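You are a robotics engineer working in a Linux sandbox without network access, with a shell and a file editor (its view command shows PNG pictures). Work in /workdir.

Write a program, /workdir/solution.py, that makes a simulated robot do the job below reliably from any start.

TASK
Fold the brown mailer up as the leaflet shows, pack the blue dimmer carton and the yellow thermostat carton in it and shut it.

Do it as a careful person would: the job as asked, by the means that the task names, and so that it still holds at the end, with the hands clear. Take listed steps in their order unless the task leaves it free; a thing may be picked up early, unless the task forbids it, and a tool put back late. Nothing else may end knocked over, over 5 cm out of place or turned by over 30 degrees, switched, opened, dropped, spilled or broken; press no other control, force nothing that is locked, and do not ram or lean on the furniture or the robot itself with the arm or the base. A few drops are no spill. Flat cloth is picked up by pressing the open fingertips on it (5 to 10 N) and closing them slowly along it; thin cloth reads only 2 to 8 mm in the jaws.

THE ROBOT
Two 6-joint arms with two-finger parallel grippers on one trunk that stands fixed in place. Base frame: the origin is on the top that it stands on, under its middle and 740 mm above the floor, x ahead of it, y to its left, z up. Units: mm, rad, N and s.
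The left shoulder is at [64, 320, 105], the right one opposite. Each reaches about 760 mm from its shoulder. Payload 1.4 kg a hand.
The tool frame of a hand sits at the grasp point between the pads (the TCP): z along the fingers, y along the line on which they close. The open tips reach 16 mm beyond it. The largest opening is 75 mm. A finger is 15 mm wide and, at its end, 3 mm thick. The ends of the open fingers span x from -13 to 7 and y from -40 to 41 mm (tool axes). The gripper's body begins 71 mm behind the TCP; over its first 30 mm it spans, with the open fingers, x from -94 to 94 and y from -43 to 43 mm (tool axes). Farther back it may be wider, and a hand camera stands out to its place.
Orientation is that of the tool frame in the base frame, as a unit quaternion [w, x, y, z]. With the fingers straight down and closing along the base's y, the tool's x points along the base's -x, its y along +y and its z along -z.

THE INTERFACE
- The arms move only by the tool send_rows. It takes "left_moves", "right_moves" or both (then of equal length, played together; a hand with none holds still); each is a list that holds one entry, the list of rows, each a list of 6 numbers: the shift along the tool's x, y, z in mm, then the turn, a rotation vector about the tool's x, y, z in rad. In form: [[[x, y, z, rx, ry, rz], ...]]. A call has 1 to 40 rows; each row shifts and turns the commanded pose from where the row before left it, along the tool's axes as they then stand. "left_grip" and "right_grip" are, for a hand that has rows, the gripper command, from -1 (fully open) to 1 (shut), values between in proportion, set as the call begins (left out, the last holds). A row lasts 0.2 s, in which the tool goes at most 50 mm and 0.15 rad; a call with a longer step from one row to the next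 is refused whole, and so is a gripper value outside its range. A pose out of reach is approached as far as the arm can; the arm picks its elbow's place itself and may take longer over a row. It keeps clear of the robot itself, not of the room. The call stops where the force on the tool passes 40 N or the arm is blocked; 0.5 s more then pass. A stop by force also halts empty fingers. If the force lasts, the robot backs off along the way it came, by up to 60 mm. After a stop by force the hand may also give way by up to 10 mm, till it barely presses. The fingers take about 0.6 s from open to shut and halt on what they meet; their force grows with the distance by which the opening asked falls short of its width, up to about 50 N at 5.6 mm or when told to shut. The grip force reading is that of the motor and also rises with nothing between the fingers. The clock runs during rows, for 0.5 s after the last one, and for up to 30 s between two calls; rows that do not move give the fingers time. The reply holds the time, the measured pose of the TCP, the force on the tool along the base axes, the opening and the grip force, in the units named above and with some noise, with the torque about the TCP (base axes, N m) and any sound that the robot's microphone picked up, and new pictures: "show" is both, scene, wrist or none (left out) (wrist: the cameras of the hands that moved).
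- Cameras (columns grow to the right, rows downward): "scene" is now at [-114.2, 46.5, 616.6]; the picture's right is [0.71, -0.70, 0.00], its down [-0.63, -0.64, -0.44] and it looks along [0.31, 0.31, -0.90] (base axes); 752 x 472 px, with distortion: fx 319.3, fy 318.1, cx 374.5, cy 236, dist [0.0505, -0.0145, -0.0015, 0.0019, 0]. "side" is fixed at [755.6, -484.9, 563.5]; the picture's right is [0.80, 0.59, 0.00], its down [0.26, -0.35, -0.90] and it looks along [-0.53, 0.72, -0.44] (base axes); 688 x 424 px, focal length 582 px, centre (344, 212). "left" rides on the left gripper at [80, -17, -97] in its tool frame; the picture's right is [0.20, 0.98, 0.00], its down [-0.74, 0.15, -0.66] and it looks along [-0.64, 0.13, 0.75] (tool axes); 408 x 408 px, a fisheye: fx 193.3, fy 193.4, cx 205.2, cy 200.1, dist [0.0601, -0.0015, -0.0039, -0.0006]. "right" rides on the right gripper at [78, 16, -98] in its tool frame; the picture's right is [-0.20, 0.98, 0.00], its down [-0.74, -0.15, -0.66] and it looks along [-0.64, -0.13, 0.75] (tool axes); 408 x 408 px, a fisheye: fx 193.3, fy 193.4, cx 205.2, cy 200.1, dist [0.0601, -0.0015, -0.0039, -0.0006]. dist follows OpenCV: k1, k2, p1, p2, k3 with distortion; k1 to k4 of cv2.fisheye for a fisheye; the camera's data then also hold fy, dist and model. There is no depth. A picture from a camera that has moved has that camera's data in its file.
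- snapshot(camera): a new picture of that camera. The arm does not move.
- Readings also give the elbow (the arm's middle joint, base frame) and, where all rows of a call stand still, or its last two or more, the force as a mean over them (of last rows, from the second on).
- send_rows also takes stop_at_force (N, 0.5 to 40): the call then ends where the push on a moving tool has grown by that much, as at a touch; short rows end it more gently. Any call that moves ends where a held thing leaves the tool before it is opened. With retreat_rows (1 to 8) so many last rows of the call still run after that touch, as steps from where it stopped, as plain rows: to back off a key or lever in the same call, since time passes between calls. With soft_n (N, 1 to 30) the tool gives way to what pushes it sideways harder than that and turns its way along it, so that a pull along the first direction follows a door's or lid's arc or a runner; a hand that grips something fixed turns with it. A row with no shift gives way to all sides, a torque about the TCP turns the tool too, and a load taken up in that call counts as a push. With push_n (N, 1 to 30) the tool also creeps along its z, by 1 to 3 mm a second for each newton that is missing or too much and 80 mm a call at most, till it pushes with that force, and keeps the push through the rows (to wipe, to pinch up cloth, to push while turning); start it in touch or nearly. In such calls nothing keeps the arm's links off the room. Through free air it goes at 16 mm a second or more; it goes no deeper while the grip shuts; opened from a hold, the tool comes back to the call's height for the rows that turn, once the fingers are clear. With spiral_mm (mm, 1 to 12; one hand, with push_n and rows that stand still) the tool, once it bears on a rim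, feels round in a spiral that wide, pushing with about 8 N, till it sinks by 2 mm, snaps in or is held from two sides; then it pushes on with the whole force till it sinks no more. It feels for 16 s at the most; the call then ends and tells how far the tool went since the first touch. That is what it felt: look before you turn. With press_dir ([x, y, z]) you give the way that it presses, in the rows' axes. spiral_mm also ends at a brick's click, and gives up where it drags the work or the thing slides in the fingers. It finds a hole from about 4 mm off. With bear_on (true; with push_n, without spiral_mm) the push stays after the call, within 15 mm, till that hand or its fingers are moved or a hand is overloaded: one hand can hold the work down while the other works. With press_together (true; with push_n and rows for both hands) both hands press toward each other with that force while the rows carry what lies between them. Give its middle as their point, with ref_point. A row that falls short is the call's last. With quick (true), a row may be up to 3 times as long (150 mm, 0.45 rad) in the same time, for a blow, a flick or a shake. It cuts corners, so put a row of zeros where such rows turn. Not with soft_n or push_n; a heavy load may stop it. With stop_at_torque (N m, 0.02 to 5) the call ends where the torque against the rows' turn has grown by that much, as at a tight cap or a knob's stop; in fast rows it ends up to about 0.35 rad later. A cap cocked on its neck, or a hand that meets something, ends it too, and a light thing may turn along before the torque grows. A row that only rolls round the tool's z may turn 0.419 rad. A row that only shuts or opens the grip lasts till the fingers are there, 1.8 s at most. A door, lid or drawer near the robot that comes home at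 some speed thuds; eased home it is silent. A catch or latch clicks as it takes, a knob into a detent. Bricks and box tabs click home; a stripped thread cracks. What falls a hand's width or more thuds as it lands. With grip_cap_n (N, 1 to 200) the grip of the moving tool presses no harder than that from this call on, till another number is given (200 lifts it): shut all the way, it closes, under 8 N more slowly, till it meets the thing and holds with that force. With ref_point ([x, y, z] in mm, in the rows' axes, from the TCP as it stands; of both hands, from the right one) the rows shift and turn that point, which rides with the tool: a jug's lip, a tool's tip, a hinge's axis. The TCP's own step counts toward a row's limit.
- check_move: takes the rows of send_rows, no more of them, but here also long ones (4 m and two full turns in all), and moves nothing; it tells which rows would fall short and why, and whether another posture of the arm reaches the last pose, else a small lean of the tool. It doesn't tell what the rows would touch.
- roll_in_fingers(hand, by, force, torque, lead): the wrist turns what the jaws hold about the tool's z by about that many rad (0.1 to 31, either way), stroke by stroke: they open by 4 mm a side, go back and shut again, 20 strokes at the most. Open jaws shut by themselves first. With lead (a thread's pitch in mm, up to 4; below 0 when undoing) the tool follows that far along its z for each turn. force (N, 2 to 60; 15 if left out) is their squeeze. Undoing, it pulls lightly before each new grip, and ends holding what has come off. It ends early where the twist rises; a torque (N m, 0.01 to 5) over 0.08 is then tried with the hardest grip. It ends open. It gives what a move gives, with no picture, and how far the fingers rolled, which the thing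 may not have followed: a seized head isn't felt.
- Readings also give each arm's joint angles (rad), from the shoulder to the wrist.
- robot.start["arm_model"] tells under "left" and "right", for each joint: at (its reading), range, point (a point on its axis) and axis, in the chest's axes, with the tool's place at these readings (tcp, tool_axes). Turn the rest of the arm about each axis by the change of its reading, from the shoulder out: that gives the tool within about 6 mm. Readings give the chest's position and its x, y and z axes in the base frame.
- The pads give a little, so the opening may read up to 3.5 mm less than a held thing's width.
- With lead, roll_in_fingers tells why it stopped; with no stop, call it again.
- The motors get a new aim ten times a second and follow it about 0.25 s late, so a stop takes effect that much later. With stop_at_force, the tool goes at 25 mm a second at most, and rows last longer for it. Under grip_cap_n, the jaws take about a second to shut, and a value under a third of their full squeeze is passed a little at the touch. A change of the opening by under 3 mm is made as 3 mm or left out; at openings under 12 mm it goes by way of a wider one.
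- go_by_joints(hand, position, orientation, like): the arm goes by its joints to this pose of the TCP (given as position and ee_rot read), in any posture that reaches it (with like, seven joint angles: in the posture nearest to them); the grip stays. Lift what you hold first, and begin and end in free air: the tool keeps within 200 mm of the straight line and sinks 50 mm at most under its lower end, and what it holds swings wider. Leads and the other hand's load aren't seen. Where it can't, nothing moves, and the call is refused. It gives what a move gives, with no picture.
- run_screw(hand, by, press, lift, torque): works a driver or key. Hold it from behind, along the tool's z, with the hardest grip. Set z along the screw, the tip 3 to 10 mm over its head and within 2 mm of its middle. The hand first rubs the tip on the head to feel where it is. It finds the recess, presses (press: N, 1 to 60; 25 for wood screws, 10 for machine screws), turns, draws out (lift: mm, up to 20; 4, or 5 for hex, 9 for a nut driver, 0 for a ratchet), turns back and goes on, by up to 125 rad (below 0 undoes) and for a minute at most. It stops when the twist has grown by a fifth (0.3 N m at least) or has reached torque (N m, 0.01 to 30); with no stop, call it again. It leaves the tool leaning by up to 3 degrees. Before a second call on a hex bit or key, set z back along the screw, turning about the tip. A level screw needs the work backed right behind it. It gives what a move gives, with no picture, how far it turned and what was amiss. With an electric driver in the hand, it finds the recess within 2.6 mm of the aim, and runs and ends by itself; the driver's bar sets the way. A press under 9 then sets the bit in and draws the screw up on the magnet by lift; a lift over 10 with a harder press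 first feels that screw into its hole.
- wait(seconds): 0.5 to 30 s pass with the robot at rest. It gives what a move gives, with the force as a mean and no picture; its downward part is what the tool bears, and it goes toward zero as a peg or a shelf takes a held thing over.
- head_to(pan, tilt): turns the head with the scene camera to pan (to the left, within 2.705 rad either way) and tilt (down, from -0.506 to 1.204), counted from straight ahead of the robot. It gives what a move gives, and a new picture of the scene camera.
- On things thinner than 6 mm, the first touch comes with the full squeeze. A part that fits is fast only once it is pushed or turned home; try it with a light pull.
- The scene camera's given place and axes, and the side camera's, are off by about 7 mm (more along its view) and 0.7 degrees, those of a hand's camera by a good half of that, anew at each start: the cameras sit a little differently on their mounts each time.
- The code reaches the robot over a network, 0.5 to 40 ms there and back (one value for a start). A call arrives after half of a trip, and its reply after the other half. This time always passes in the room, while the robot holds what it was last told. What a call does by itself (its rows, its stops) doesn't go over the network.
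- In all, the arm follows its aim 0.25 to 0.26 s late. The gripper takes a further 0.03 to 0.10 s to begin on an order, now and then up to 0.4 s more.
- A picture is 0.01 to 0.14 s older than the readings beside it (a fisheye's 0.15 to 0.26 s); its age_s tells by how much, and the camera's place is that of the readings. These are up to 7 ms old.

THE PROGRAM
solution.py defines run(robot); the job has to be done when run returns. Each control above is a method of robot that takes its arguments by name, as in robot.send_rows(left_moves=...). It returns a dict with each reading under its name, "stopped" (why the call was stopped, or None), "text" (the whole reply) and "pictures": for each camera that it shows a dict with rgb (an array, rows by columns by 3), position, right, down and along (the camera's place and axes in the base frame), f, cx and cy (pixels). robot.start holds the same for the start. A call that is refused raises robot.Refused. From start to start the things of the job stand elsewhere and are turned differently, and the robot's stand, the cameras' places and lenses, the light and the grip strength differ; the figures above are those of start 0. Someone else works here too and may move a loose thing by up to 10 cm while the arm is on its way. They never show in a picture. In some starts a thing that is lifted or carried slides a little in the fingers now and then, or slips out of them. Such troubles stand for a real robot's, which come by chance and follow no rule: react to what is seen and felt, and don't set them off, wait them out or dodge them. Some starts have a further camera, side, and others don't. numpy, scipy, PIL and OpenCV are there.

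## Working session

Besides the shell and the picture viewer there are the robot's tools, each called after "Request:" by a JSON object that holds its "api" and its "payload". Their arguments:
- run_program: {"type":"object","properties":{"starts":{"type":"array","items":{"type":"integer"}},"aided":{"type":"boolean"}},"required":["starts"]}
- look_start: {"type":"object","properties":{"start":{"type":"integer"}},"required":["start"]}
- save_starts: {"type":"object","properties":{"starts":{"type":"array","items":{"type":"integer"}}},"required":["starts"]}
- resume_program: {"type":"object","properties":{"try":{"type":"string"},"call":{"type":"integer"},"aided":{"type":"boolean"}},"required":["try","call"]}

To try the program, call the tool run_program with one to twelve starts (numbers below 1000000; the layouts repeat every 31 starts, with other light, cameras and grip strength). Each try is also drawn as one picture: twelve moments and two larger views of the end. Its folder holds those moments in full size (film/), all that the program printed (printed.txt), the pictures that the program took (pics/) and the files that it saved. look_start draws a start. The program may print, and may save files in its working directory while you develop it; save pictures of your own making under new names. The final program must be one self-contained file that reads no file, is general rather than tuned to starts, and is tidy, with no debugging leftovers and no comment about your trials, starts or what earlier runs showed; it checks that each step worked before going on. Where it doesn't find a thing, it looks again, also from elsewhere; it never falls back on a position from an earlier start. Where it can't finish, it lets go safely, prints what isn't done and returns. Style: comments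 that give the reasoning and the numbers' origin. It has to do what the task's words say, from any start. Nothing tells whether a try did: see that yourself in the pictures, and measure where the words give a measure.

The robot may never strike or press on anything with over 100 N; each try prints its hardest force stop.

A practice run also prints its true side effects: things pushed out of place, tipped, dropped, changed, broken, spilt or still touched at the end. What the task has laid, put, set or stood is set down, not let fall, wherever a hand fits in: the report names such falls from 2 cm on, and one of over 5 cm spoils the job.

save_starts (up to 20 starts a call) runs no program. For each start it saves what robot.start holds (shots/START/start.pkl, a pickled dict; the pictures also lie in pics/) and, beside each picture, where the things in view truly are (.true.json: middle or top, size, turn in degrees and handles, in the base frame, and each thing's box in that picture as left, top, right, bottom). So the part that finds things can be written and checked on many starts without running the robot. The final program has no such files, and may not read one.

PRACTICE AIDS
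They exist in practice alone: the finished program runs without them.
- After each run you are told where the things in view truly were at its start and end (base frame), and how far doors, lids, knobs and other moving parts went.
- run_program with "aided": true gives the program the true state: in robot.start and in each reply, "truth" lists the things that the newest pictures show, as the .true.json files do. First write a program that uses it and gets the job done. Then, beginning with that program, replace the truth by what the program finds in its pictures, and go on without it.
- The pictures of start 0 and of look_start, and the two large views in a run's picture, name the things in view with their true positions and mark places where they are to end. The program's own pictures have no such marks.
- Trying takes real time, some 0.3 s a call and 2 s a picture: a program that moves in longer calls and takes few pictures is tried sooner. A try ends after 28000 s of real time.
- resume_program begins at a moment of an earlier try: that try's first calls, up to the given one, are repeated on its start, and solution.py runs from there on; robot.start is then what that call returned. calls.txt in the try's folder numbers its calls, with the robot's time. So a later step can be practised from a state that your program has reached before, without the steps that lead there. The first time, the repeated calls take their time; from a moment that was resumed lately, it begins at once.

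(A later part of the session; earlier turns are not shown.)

View /workdir/tmp/a.png

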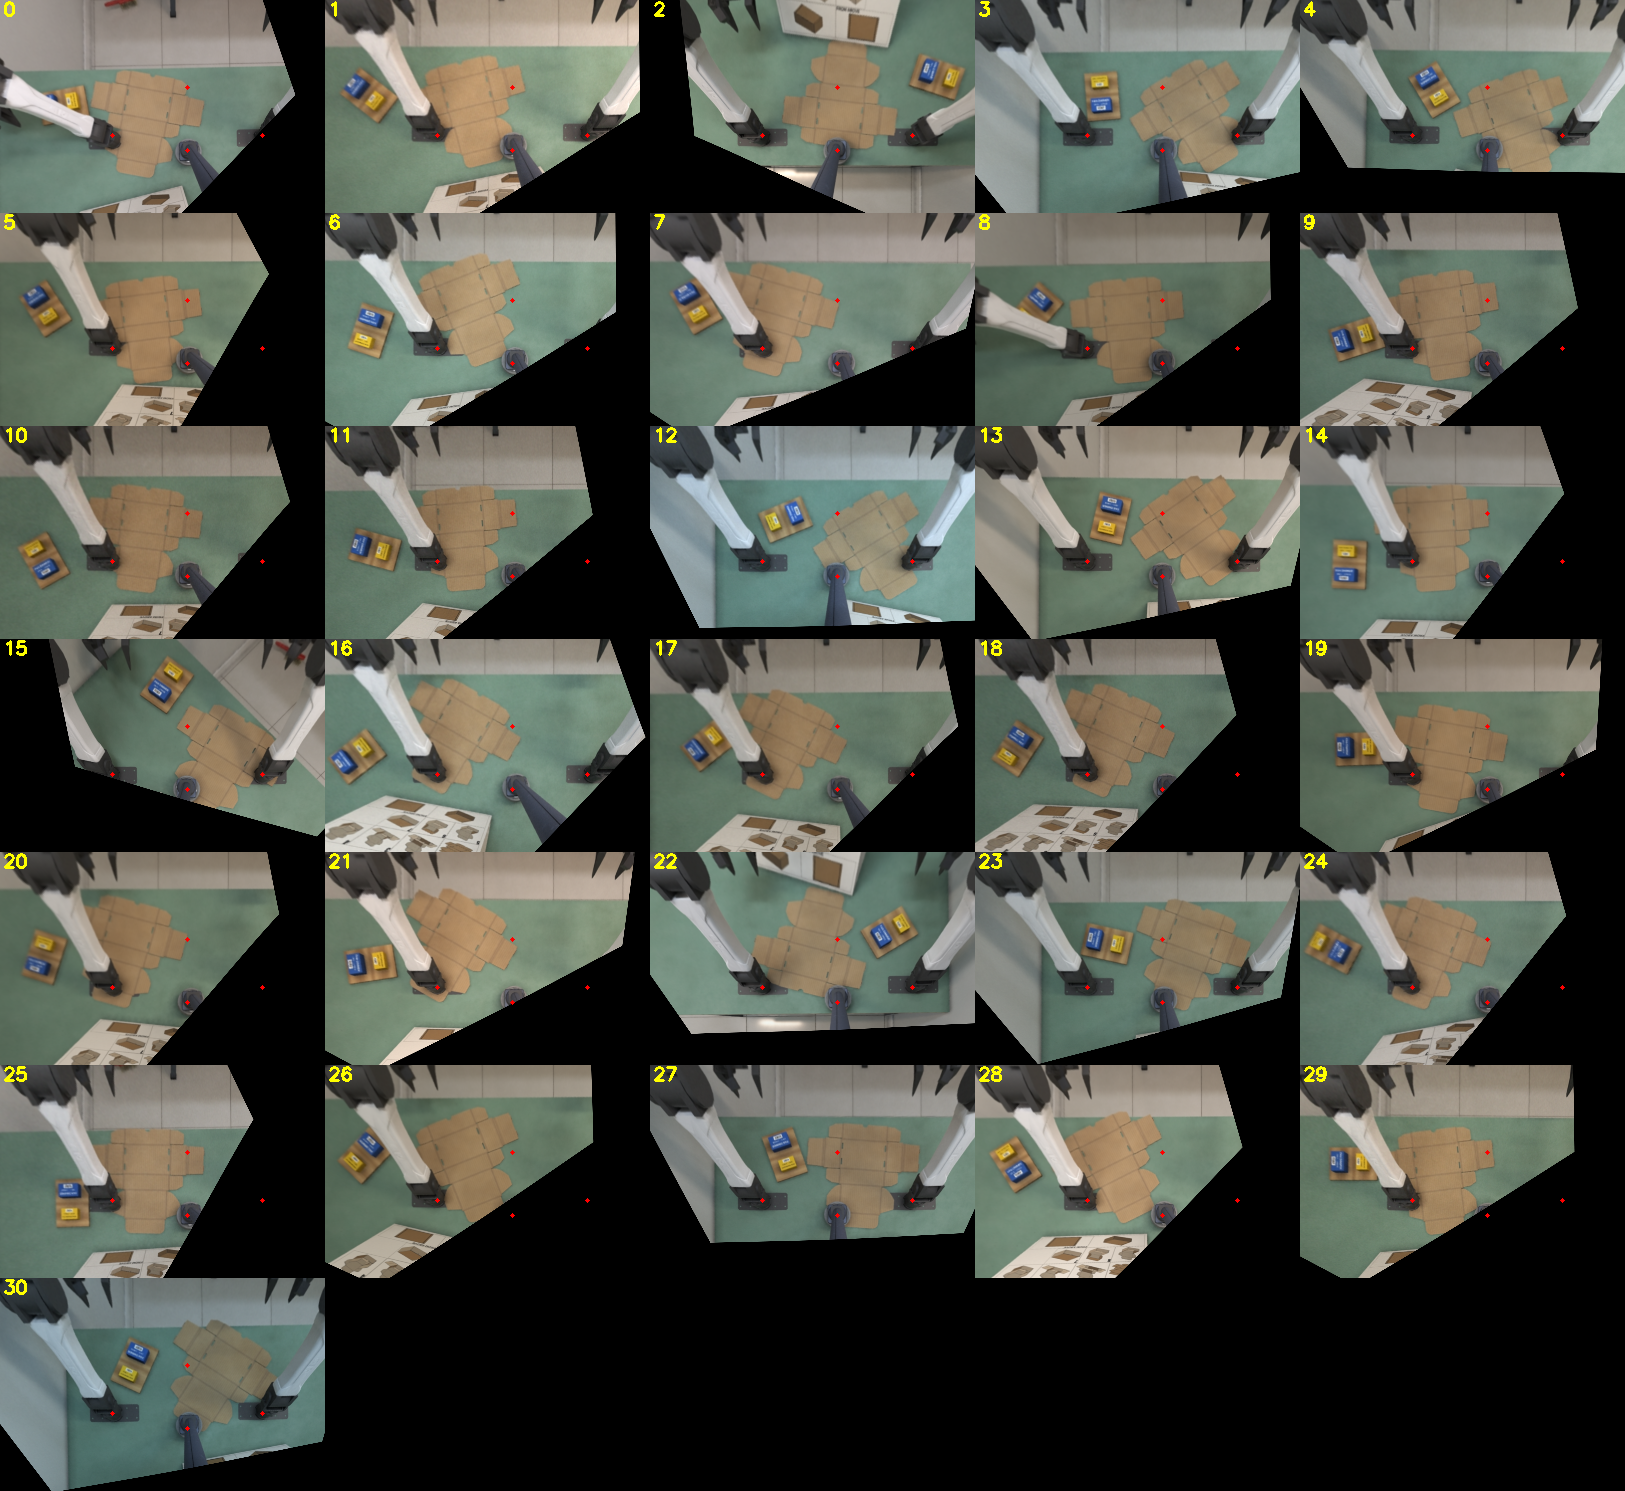

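```bash
cd /workdir && ls -la . dev tmp && cat dev/h1.py
```

```text
.:
total 48
drwxr-xr-x  8 agent agent  4096 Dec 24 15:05 .
drwxr-xr-x 22 root  root   4096 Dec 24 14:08 ..
drwxr-xr-x  2 agent agent  4096 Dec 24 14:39 dev
drwxr-xr-x  2 agent agent  4096 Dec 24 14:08 pics
drwxr-xr-x 12 agent agent  4096 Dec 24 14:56 runs
drwxr-xr-x 33 agent agent  4096 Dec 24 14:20 shots
-rw-r--r--  1 agent agent 11033 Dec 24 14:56 solution.py
drwxr-xr-x  3 agent agent  4096 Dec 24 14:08 start0
drwxr-xr-x  2 agent agent  4096 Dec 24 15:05 tmp

dev:
total 60
drwxr-xr-x 2 agent agent 4096 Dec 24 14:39 .
drwxr-xr-x 8 agent agent 4096 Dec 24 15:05 ..
-rw-r--r-- 1 agent agent 1123 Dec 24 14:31 arm.py
-rw-r--r-- 1 agent agent 2318 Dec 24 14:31 cal0.py
-rw-r--r-- 1 agent agent 1225 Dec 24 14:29 cam.py
-rw-r--r-- 1 agent agent  742 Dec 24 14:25 e1.py
-rw-r--r-- 1 agent agent 1372 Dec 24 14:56 e2.py
-rw-r--r-- 1 agent agent 4100 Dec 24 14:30 fit0.py
-rw-r--r-- 1 agent agent 2808 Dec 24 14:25 h0.py
-rw-r--r-- 1 agent agent 9661 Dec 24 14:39 h1.py
-rw-r--r-- 1 agent agent 1164 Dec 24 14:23 kin.py
-rw-r--r-- 1 agent agent 1403 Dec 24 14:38 sheet.py

tmp:
total 11912
drwxr-xr-x 2 agent agent    4096 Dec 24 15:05 .
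drwxr-xr-x 8 agent agent    4096 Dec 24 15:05 ..
-rw-r--r-- 1 agent agent 2267650 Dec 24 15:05 a.png
-rw-r--r-- 1 agent agent 1394571 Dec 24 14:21 b.png
-rw-r--r-- 1 agent agent     525 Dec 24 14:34 dry.py
-rw-r--r-- 1 agent agent    1288 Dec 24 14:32 g.py
-rw-r--r-- 1 agent agent    1303 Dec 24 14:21 geo.py
-rw-r--r-- 1 agent agent 2964193 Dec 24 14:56 log.pkl
-rw-r--r-- 1 agent agent 1268862 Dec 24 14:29 m0.png
-rw-r--r-- 1 agent agent 3029013 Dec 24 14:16 m1.png
-rw-r--r-- 1 agent agent    3272 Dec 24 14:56 out.txt
-rw-r--r-- 1 agent agent 1228647 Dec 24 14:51 s.png
-rw-r--r-- 1 agent agent     524 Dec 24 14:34 t.py
-rw-r--r-- 1 agent agent     680 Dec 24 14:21 tab.py
-rw-r--r-- 1 agent agent     684 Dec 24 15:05 top.py
import numpy as np, pickle, time, os, cv2
from scipy.spatial.transform import Rotation as Rot
from scipy.ndimage import map_coordinates as mc
from scipy.optimize import least_squares
np.set_printoptions(precision=1,suppress=True,linewidth=200)
def quatR(q): return Rot.from_quat([q[1],q[2],q[3],q[0]]).as_matrix()
def rv(R): return Rot.from_matrix(R).as_rotvec()
def ex(w): return cv2.Rodrigues(np.array(w,float))[0]
DOWN=np.diag([-1.,1,-1]); D=np.radians
def Rz(a): return ex([0,0,a])
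def Rx(a): return ex([a,0,0])
def Ry(a): return ex([0,a,0])
def V(*a): return np.array(a,float)
def unit(v): return np.array(v,float)/np.linalg.norm(v)
LO=np.array([-2.58309,-1.53589,.03491,-1.53589,-1.53589,-2.05949]);HI=np.array([3.01942,2.05949,3.05433,1.53589,1.53589,2.05949])
BASE={'left':V(60,300,105),'right':V(60,-300,105)}
def qof(r,h):
    q=np.array(r[h+'_joint angles'])[[0,1,3,4,5,6]]-[0,0,0,0,np.pi/2,0]
    return q*([-1,1,1,1,-1,-1] if h=='left' else 1)
def fk(q,h):
    a=q[1];b=a+q[2];c=b+q[3]
    r=20+264*np.sin(a)+245*np.sin(b)-60*np.cos(b)+74*np.sin(c); z=264*np.cos(a)+245*np.cos(b)+60*np.sin(b)+74*np.cos(c)
    R=Rz(q[0])@Ry(c)@Rx(q[4])@Rz(q[5])
    return BASE[h]+V(r*np.cos(q[0]),r*np.sin(q[0]),z)+R@V(44,0,166.3),R
def ik(p,R,h):
    W=p-R@V(44,0,166.3)-BASE[h]; q1=np.arctan2(W[1],W[0]); M=Rz(-q1)@R
    q5=-np.arcsin(np.clip(M[1,2],-1,1)); c=np.arctan2(M[0,2],M[2,2])%(2*np.pi); q6=np.arctan2(M[1,0],M[1,1])
    r=np.hypot(W[0],W[1])-20-74*np.sin(c); z=W[2]-74*np.cos(c); L3=np.hypot(245,60); d=np.hypot(r,z)
    e=np.arccos(np.clip((d*d-264**2-L3**2)/(2*264*L3),-1,1)); a=np.arctan2(r,z)-np.arctan2(L3*np.sin(e),264+L3*np.cos(e))
    q3=e+np.arctan2(60,245); q=V(q1,a,q3,c-a-q3,q5,q6)
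    return q,min((q-LO).min(),(HI-q).min(),(510-d)/100)
def axes(z,x=None,y=None):
    z=unit(z)
    if x is not None: x=unit(x-z*np.dot(x,z)); y=np.cross(z,x)
    else: y=unit(y-z*np.dot(y,z)); x=np.cross(y,z)
    return np.array([x,y,z]).T
def camRt(p):
    R=np.array([p['right'],p['down'],p['along']],float).T
    u,_,v=np.linalg.svd(R); return u@v,np.array(p['position'],float)
def proj(p,X,R=None,t=None):
    if R is None: R,t=camRt(p)
    c=(np.asarray(X,float)-t)@R
    d=p.get('dist'); fy=p.get('fy',p['f'])
    if p.get('model')=='fisheye':
        r=np.hypot(c[...,0],c[...,1])+1e-9; th=np.arctan2(r,c[...,2]); t2=th*th
        k=th*(1+t2*(d[0]+t2*(d[1]+t2*(d[2]+t2*d[3]))))/r
        x,y=c[...,0]*k,c[...,1]*k; ok=th<1.3
    else:
        z=np.maximum(c[...,2],1e-3); x,y=c[...,0]/z,c[...,1]/z; r2=x*x+y*y; ok=(c[...,2]>1)&(r2<2.6)
        if d is not None:
            k=1+r2*(d[0]+r2*(d[1]+r2*d[4]))
            x,y=x*k+2*d[2]*x*y+d[3]*(r2+2*x*x),y*k+d[2]*(r2+2*y*y)+2*d[3]*x*y
    uv=np.stack([p['f']*x+p['cx'],fy*y+p['cy']],-1)
    return np.where(ok[...,None],uv,-1e4)
HALF=[(10,-121.3),(90,-121.3),None,(91,-119.5),(119.5,-117.3),(145,-103.5),(145,-64.5),None,(147,-60),(156,-60),None,(163,-56),(223,-53),(223,-42),None,(223,-18),(223,18),None,(223,42),(223,53),(163,56),None,(156,60),(147,60),None,(145,64.5),(145,103.5),(119.5,117.3),None,(100,129),(116,143.5),(128,160),(135.5,173),(135.5,208),(83,227),None,(77,238),(77,270),(74,281),(66,289),(55,291.5),(0,291.5)]
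SL=[[(84.2,18),(84.2,43),(89.3,43),(89.3,18),(84.2,18)],[(84.2,-43),(84.2,-18),(89.3,-18),(89.3,-43),(84.2,-43)]]
def samples(half=HALF,sl=SL,d=4):
    P=[];N=[];I=[]
    for j,line in enumerate([half]+sl):
      for i,(a,b) in enumerate(zip(line,line[1:])):
        if a is None or b is None: continue
        a=np.array(a,float);b=np.array(b,float);L=np.linalg.norm(b-a);n=np.array([b[1]-a[1],a[0]-b[0]])/L
        k=max(1,int(L/d))
        for u in (np.arange(k)+.5)/k:
            for s in(1,-1): P.append((a+(b-a)*u)*[s,1]);N.append(n*[s,1]);I.append(j*100+i)
    return np.array(P),np.array(N),np.array(I)
SAMP=samples()
def fit(p,c,Rm,R,t,S=SAMP,ranges=(20,12,7,4,3,2.5)):
    P,N,I=S; a=cv2.GaussianBlur(p['rgb'].astype(np.float32),(0,0),.7)+6
    F=np.log(a[...,0]/a[...,1])
    for rg in ranges:
        tc=Rm.T@(t-c); z=np.where(((tc[:2]-P)*N).sum(1)>0,0,3.)
        X=np.c_[P,z]@Rm.T+c; n3=np.c_[N,0*z]@Rm.T; t3=np.cross([0,0,1],n3)
        uv=proj(p,X,R,t); tn=proj(p,X+t3,R,t)-uv; nn=np.c_[tn[:,1],-tn[:,0]]; nn/=np.linalg.norm(nn,axis=1)[:,None]+1e-9
        dn=((proj(p,X+n3,R,t)-uv)*nn).sum(1); nn*=np.sign(dn)[:,None]; dn=abs(dn)
        s=np.arange(-rg-2,rg+2.01,.5); q=uv[:,None]+nn[:,None]*s[:,None]
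        v=mc(F,[q[...,1],q[...,0]],order=1,cval=np.nan)
        lum=mc(a[...,1],[q[...,1],q[...,0]],order=1,cval=0)
        g=np.nan_to_num(v[:,:-4]-v[:,4:]); g=g[:,2:-2]
        g*=(np.nan_to_num(v[:,:-8])>.1)&(np.nan_to_num(v[:,8:])<-.06)&(lum[:,8:]>35)
        s=s[4:-4]; k=g.argmax(1); ok=(g.max(1)>.1)&(k>0)&(k<len(s)-1); k=np.clip(k,1,len(s)-2)
        w=np.clip(g-.5*g.max(1)[:,None],0,None)*(abs(np.arange(len(s))-k[:,None])<4)
        d=(w*s).sum(1)/(w.sum(1)+1e-9)
        if rg>5: ok&=I<100
        if ok.sum()<25: return None
        tg=uv+nn*d[:,None]
        for it in range(4):
            f=lambda x:((proj(p,X[ok],ex(x[3:]/200)@R,t+x[:3])-tg[ok])*nn[ok]).sum(1)
            r=f(np.zeros(6));J=np.array([(f(e*.01)-r)/.01 for e in np.eye(6)]).T
            w=1/(1+(r/(rg/4))**2); Hs=J.T@(J*w[:,None])
            x=-np.linalg.solve(Hs+np.eye(6)*1e-3,J.T@(w*r)); R=ex(x[3:]/200)@R;t=t+x[:3]
    return R,t,r,ok,dn,np.linalg.inv(Hs+np.eye(6)*1e-6)
TIP=V(1.5,0,16)
HANDS=('left','right')
class H:
    """poses are (tip, R) in true space"""
    def __init__(s,robot,off=None):
        s.r=robot; st=robot.start; s.last=dict(st); s.log=[]; s.n=0
        s.cmd={h:(np.array(st[h+'_position']),quatR(st[h+'_ee_rot'])) for h in HANDS}
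        s.off={h:D(off[h]) if off else np.zeros(6) for h in HANDS}
        s.T={}; s.note('start',st); s.out=open('out.txt','w')
    def p(s,*a): print(*a,file=s.out,flush=True)
    def note(s,tag,r):
        s.last.update(r)
        if r.get('truth'): s.T={t['name'].replace('brown mailer ',''):t for t in r['truth']}
        if 'brown mailer' in s.T: s.M=s.T['brown mailer']
        s.log.append((tag,{k:v for k,v in r.items()},{h:(c[0].copy(),c[1].copy()) for h,c in s.cmd.items()}))
    def save(s): pickle.dump(s.log,open('log.pkl','wb'))
    def true(s,h,pose):
        p,R=fk(ik(*pose,h)[0]+s.off[h],h); return p+R@TIP,R
    def pose(s,h): return s.true(h,(np.array(s.last[h+'_position']),quatR(s.last[h+'_ee_rot'])))
    def aim(s,h): return s.true(h,s.cmd[h])
    def raw(s,h,p,R):
        q,m=ik(p-R@TIP,R,h); pose=fk(q-s.off[h],h)
        q,m2=ik(*pose,h)
        if m<-.2 or m2<0.005: raise RuntimeError(f'{h} out of reach {p} {np.degrees(q)} {m2}')
        return pose
    def go(s,tag='',step=25,rstep=.12,hold=0,**kw):
        paths={h:kw.pop(h) for h in HANDS if h in kw}
        paths={h:(p if isinstance(p,list) else [p]) for h,p in paths.items()}
        m=max(1,max(len(p) for p in paths.values())); cur={h:s.aim(h) for h in paths}
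        for h in paths:
            if not paths[h]: paths[h]=[cur[h]]
            paths[h]=paths[h]+[paths[h][-1]]*(m-len(paths[h]))
        P={h:[] for h in paths}
        for k in range(m):
            n=max(max(np.linalg.norm(paths[h][k][0]-cur[h][0])/step,np.linalg.norm(rv(cur[h][1].T@paths[h][k][1]))/rstep) for h in paths)
            n=max(1,int(np.ceil(n)))
            for h in paths:
                p,R=paths[h][k]; p=np.array(p,float); w=rv(cur[h][1].T@R)
                P[h]+=[s.raw(h,cur[h][0]+(p-cur[h][0])*i/n,cur[h][1]@ex(w*i/n)) for i in range(1,n+1)]
                cur[h]=(p,R)
        for h in P: P[h]+=[P[h][-1]]*hold
        N=len(next(iter(P.values()))); show=kw.pop('show',None)
        for a in range(0,N,40):
            args=dict(kw)
            for h in P:
                rows=[];p0,R0=s.cmd[h]
                for p,R in P[h][a:a+40]:
                    rows.append([float(v) for v in np.r_[R0.T@(p-p0),rv(R0.T@R)].round(6)]);p0,R0=p,R
                args[h+'_moves']=[rows]; s.cmd[h]=(p0,R0)
            if show and a+40>=N: args['show']=show
            r=s.r.send_rows(**args); s.n+=1
            if r['stopped'] or 'out of reach' in r['text']:
                for h in P: s.cmd[h]=(np.array(r[h+'_position']),s.cmd[h][1] if 'stop_at_force' in kw else quatR(r[h+'_ee_rot']))
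                s.note(tag,r); s.p(tag,'STOP',[l for l in r['text'].split('\n') if 'reach' in l][0][:200] if not r['stopped'] else r['stopped'][:150]); break
            s.note(tag,r)
        s.rep(tag,r,paths)
        return r
    def rep(s,tag,r,hands):
        t=f'{s.n} {tag}:'
        c,Rm=s.frame()
        for h in hands:
            p=s.pose(h)[0]
            t+=f" {h[0]} {Rm.T@(p-c)} e{Rm.T@(p-s.aim(h)[0])} F{Rm.T@np.array(r.get(h+'_mean force',r[h+'_wrist_force']))} w{r[h+'_gripper_width']}"
        sh=lambda n:''.join(w[0] for w in n.split())
        t+=f" | M{s.M['centre']} {s.M['yaw']} t{s.M['tilt']} "+' '.join(f"{sh(n)}={v['now']:.0f}" for n,v in sorted(s.T.items()) if abs(v.get('now',0))>1.5)
        for l in r['text'].split('\n'):
            if 'sound' in l or 'click' in l or 'heard' in l: t+=' ['+l+']'
        s.p(t)
    def snap(s,cam,tag=''):
        r=s.r.snapshot(camera=cam); s.n+=1; s.note(tag,r); return r
    def wait(s,t,tag='wait'):
        r=s.r.wait(seconds=t); s.n+=1; s.note(tag,r); s.rep(tag,r,()); return r
    def frame(s):
        return np.array(s.M['centre'])*[1,1,0],Rz(D(s.M['yaw']))
def main(f,off=None):
    def run(robot):
        h=H(robot,off)
        try: f(h)
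        except Exception as e:
            import traceback; h.p(traceback.format_exc()); print('EXC',e)
        h.save()
    return run
OFF27={'left':V(-.5,.5,.43,-.43,-2.67,-2.4),'right':V(-.09,1.42,-1.46,2.8,2.17,-.84)}
```

```bash
cd /workdir && cat dev/e2.py && cat dev/sheet.py && cat tmp/dry.py && cat dev/cal0.py && cat tmp/tab.py
```

```text
def ex2(h):
    def W(*p):
        c,Rm=h.frame(); return c+Rm@V(*p)
    c,Rm=h.frame()
    h.note('head',h.r.head_to(pan=-0.1,tilt=1.1))
    Rr=Rm@axes([.4,0,-1],x=V(-1,0,0))
    h.go('over',right=(W(-85,-85,14),Rr),right_grip=1)
    h.go('press',right=(W(-85,-85,-16),Rr),hold=3,step=4)
    th=D(15)
    Rl=Rm@axes([-np.sin(th),0,-np.cos(th)],y=V(1,0,0)); o=V(0,38,0)
    F=lambda *p:(W(*p)-Rl@o,Rl)
    h.go('over',left=[F(160,-85,40),F(157,-85,6)],left_grip=-1)
    for k in range(2):
        h.go('in',left=[F(155,-85,-7),F(125,-85,-6)],step=5,hold=1)
        h.go('up',left=[F(122,-85,16),F(116,-85,24)],step=8,hold=2)
        h.go('out',left=[F(155,-85,10)],step=8,hold=2)
    h.go('over',left=[F(165,-85,70),F(205,-85,70)])
    o=V(0,0,0); th=D(35); Rl=Rm@axes([-np.sin(th),0,-np.cos(th)],y=V(1,0,0))
    h.go('under',left=[F(170,-85,60),F(165,-85,10),F(165,-85,-3)],left_grip=1,step=8,hold=2)
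    h.go('under',left=[F(125,-85,-3)],step=8,hold=2)
    arc=lambda a:F(86+34*np.cos(D(a))+6*np.sin(D(a)),-85,2+34*np.sin(D(a))-6*np.cos(D(a)))
    for a,w in((60,0),(90,0),(90,10),(90,0),(115,0),(135,0),(160,0),(185,0)):
        h.go('fold%d'%a,left=[arc(b) for b in range(20,a+1,10)]+[arc(a)],hold=2,show='wrist' if a>130 else None)
        if w: h.wait(w)
        h.go('back',left=[arc(b) for b in range(a,9,-10)],hold=2)
    h.wait(5);h.wait(20)
run=main(ex2,OFF27)
# contact sheet of a run's pictures: sheet.py run cam1,cam2 [first last] [scale] [cols]
import sys,glob,cv2,numpy as np,os
run=sys.argv[1]
if run=='L': run=sorted(glob.glob('runs/*'),key=lambda d:int(os.path.basename(d).split('_')[0]))[-1]
elif not run.startswith('runs'): run=glob.glob('runs/%03d_*'%int(run))[0]
cams=sys.argv[2].split(',');a,b=(int(sys.argv[3]),int(sys.argv[4])) if len(sys.argv)>3 else (1,9999)
Hh=int(sys.argv[5]) if len(sys.argv)>5 else 300; Wd=int(sys.argv[6]) if len(sys.argv)>6 else 1500
fs=[f for f in sorted(glob.glob(run+'/pics/*.png')) if os.path.basename(f)[:-4].split('_')[1] in cams and a<=int(os.path.basename(f).split('_')[0])<=b]
if cams==['film']: fs=sorted(glob.glob(run+'/film/*.png'))[a:b+1]
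rows=[[]];w=0
for f in fs:
    im=cv2.imread(f)
    if 'CROP' in os.environ and im.shape[1]>500:
        x0,y0,x1,y1=map(int,os.environ['CROP'].split(','));im=im[y0:y1,x0:x1]
    im=(255*(im/255.)**.8).astype(np.uint8)
    im=cv2.resize(im,(im.shape[1]*Hh//im.shape[0],Hh),interpolation=cv2.INTER_AREA if Hh<im.shape[0] else cv2.INTER_CUBIC);cv2.putText(im,os.path.basename(f)[:-4],(3,14),0,.5,(0,255,255),1)
    if w+im.shape[1]>Wd: rows.append([]);w=0
    rows[-1].append(im);w+=im.shape[1]
rows=[np.hstack(r) for r in rows if r];W=max(r.shape[1] for r in rows)
cv2.imwrite('tmp/s.png',np.vstack([np.pad(r,((0,0),(0,W-r.shape[1]),(0,0))) for r in rows]));print(len(fs))
# dry run against an ideal robot: only checks reach
import sys,pickle,json,glob,numpy as np
sys.path.insert(0,'.')
import solution as S
class Fake:
    def __init__(s,st):
        s.start=pickle.load(open(f'shots/{st}/start.pkl','rb')); s.start['truth']=json.load(open(f'shots/{st}/pics/000_scene.true.json'))['things']
        s.cur={k:v for k,v in s.start.items() if k!='pictures'}; s.cur['pictures']={}
    def __getattr__(s,n): return lambda **k:dict(s.cur)
import os; f=Fake(int(sys.argv[1])); os.chdir('tmp'); S.run(f)
import sys;sys.path.insert(0,'dev')
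from fit0 import *
from arm import *
import fit0
from scipy.optimize import least_squares
np.set_printoptions(precision=2,suppress=True,linewidth=160)
HALF=[(10,-121.3),(90,-121.3),None,(91,-119.5),(119.5,-117.3),(145,-103.5),(145,-64.5),None,(147,-60),(156,-60),None,(163,-56),(223,-53),(223,-42),None,(223,-18),(223,18),None,(223,42),(223,53),(163,56),None,(156,60),(147,60),None,(145,64.5),(145,103.5),(119.5,117.3),None,(100,129),(116,143.5),(128,160),(135.5,173),(135.5,208),(83,227),None,(77,238),(77,270),(74,281),(66,289),(55,291.5),(0,291.5)]
SL=[[(84.2,18),(84.2,43),(89.3,43),(89.3,18),(84.2,18)],[(84.2,-43),(84.2,-18),(89.3,-18),(89.3,-43),(84.2,-43)]]
S=samples(HALF,SL)
L=pickle.load(open(sys.argv[1]+'/log.pkl','rb'))
m=[t for t in L[0][1]['truth'] if t['name']=='brown mailer'][0]
c=np.array(m['centre'])*[1,1,0];Rm=Rz(D(m['yaw']))
for h in('left','right'):
    Dt=[]
    for t,r,cm in L:
        if t=='cal' and h in r['pictures']:
            p=r['pictures'][h];R,t=camRt(p);o=fit(p,c,Rm,R,t,S)
            if o is None or o[3].sum()<100: continue
            q=qof(r,h);pp,RR,P,A,tau=fk(q,h)
            p0=np.array(r[h+'_position']);R0=quatR(r[h+'_ee_rot'])
            Dt.append((q,tau,R0.T@(t-p0),R0.T@R,o[0],o[1],np.linalg.cholesky(np.linalg.inv(o[5]*.25+np.eye(6)*.1)).T,p0-pp,rv(R0@RR.T)))
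    print(h,len(Dt),'fk err',np.std([d[7] for d in Dt],0),np.mean([d[7] for d in Dt],0),'tau range',np.min([d[1] for d in Dt],0),np.max([d[1] for d in Dt],0))
    def res(x,mode,raw=False):
        out=[];Rw=[]
        for q,tau,ct,cR,R,t,W,dp,dw in Dt:
            dq=x[:6]+x[6:12]*tau*(mode>0)+x[12:18]*np.tanh(tau/.1)*(mode>1)
            p,RR,_,_,_=fk(q+np.radians(dq),h);p=p+dp;RR=ex(dw)@RR
            tp=p+RR@(ct+x[18:21]);Rp=RR@ex(np.radians(x[21:24]))@cR
            e=np.r_[tp-t,rv(Rp@R.T)*200];out.append(W@e)
            Rw.append(np.r_[e[:3]+np.cross(e[3:]/200,p-tp),np.degrees(e[3:]/200)])
        if raw:return np.array(Rw)
        return np.r_[np.concatenate(out),x[:6]/2,x[6:12]/2,x[12:18]/1,x[18:21]/3,x[21:24]/.3]
    for mode in(0,1,2):
        o=least_squares(res,np.zeros(24),args=(mode,));x=o.x
        print(mode,round(o.cost),'off',x[:6],'flex',x[6:12],'bl',x[12:18],'cam',x[18:],'\n   rms',res(x,mode,True).std(0))
    print(res(x,2,True))
import json,pickle,numpy as np,glob
for s in range(31):
    T={}
    for f in glob.glob(f'shots/{s}/pics/*.true.json'):
        for t in json.load(open(f))['things']: T[t['name']]=t
    d=pickle.load(open(f'shots/{s}/start.pkl','rb'))
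    m=T['brown mailer']
    ins=T['brown mailer inside']
    g=lambda n:(T[n]['centre'][:2],T[n]['size'],T[n]['yaw']) if n in T else None
    print(s,m['centre'],m['size'],m['yaw'],'B',g('blue dimmer carton'),'Y',g('yellow thermostat carton'),len(d['pictures']), d['arm_model']['left']['point'][0], len(T))
names=set()
for f in glob.glob(f'shots/*/pics/*.true.json'):
    for t in json.load(open(f))['things']: names.add(t['name'])
print(names)
```

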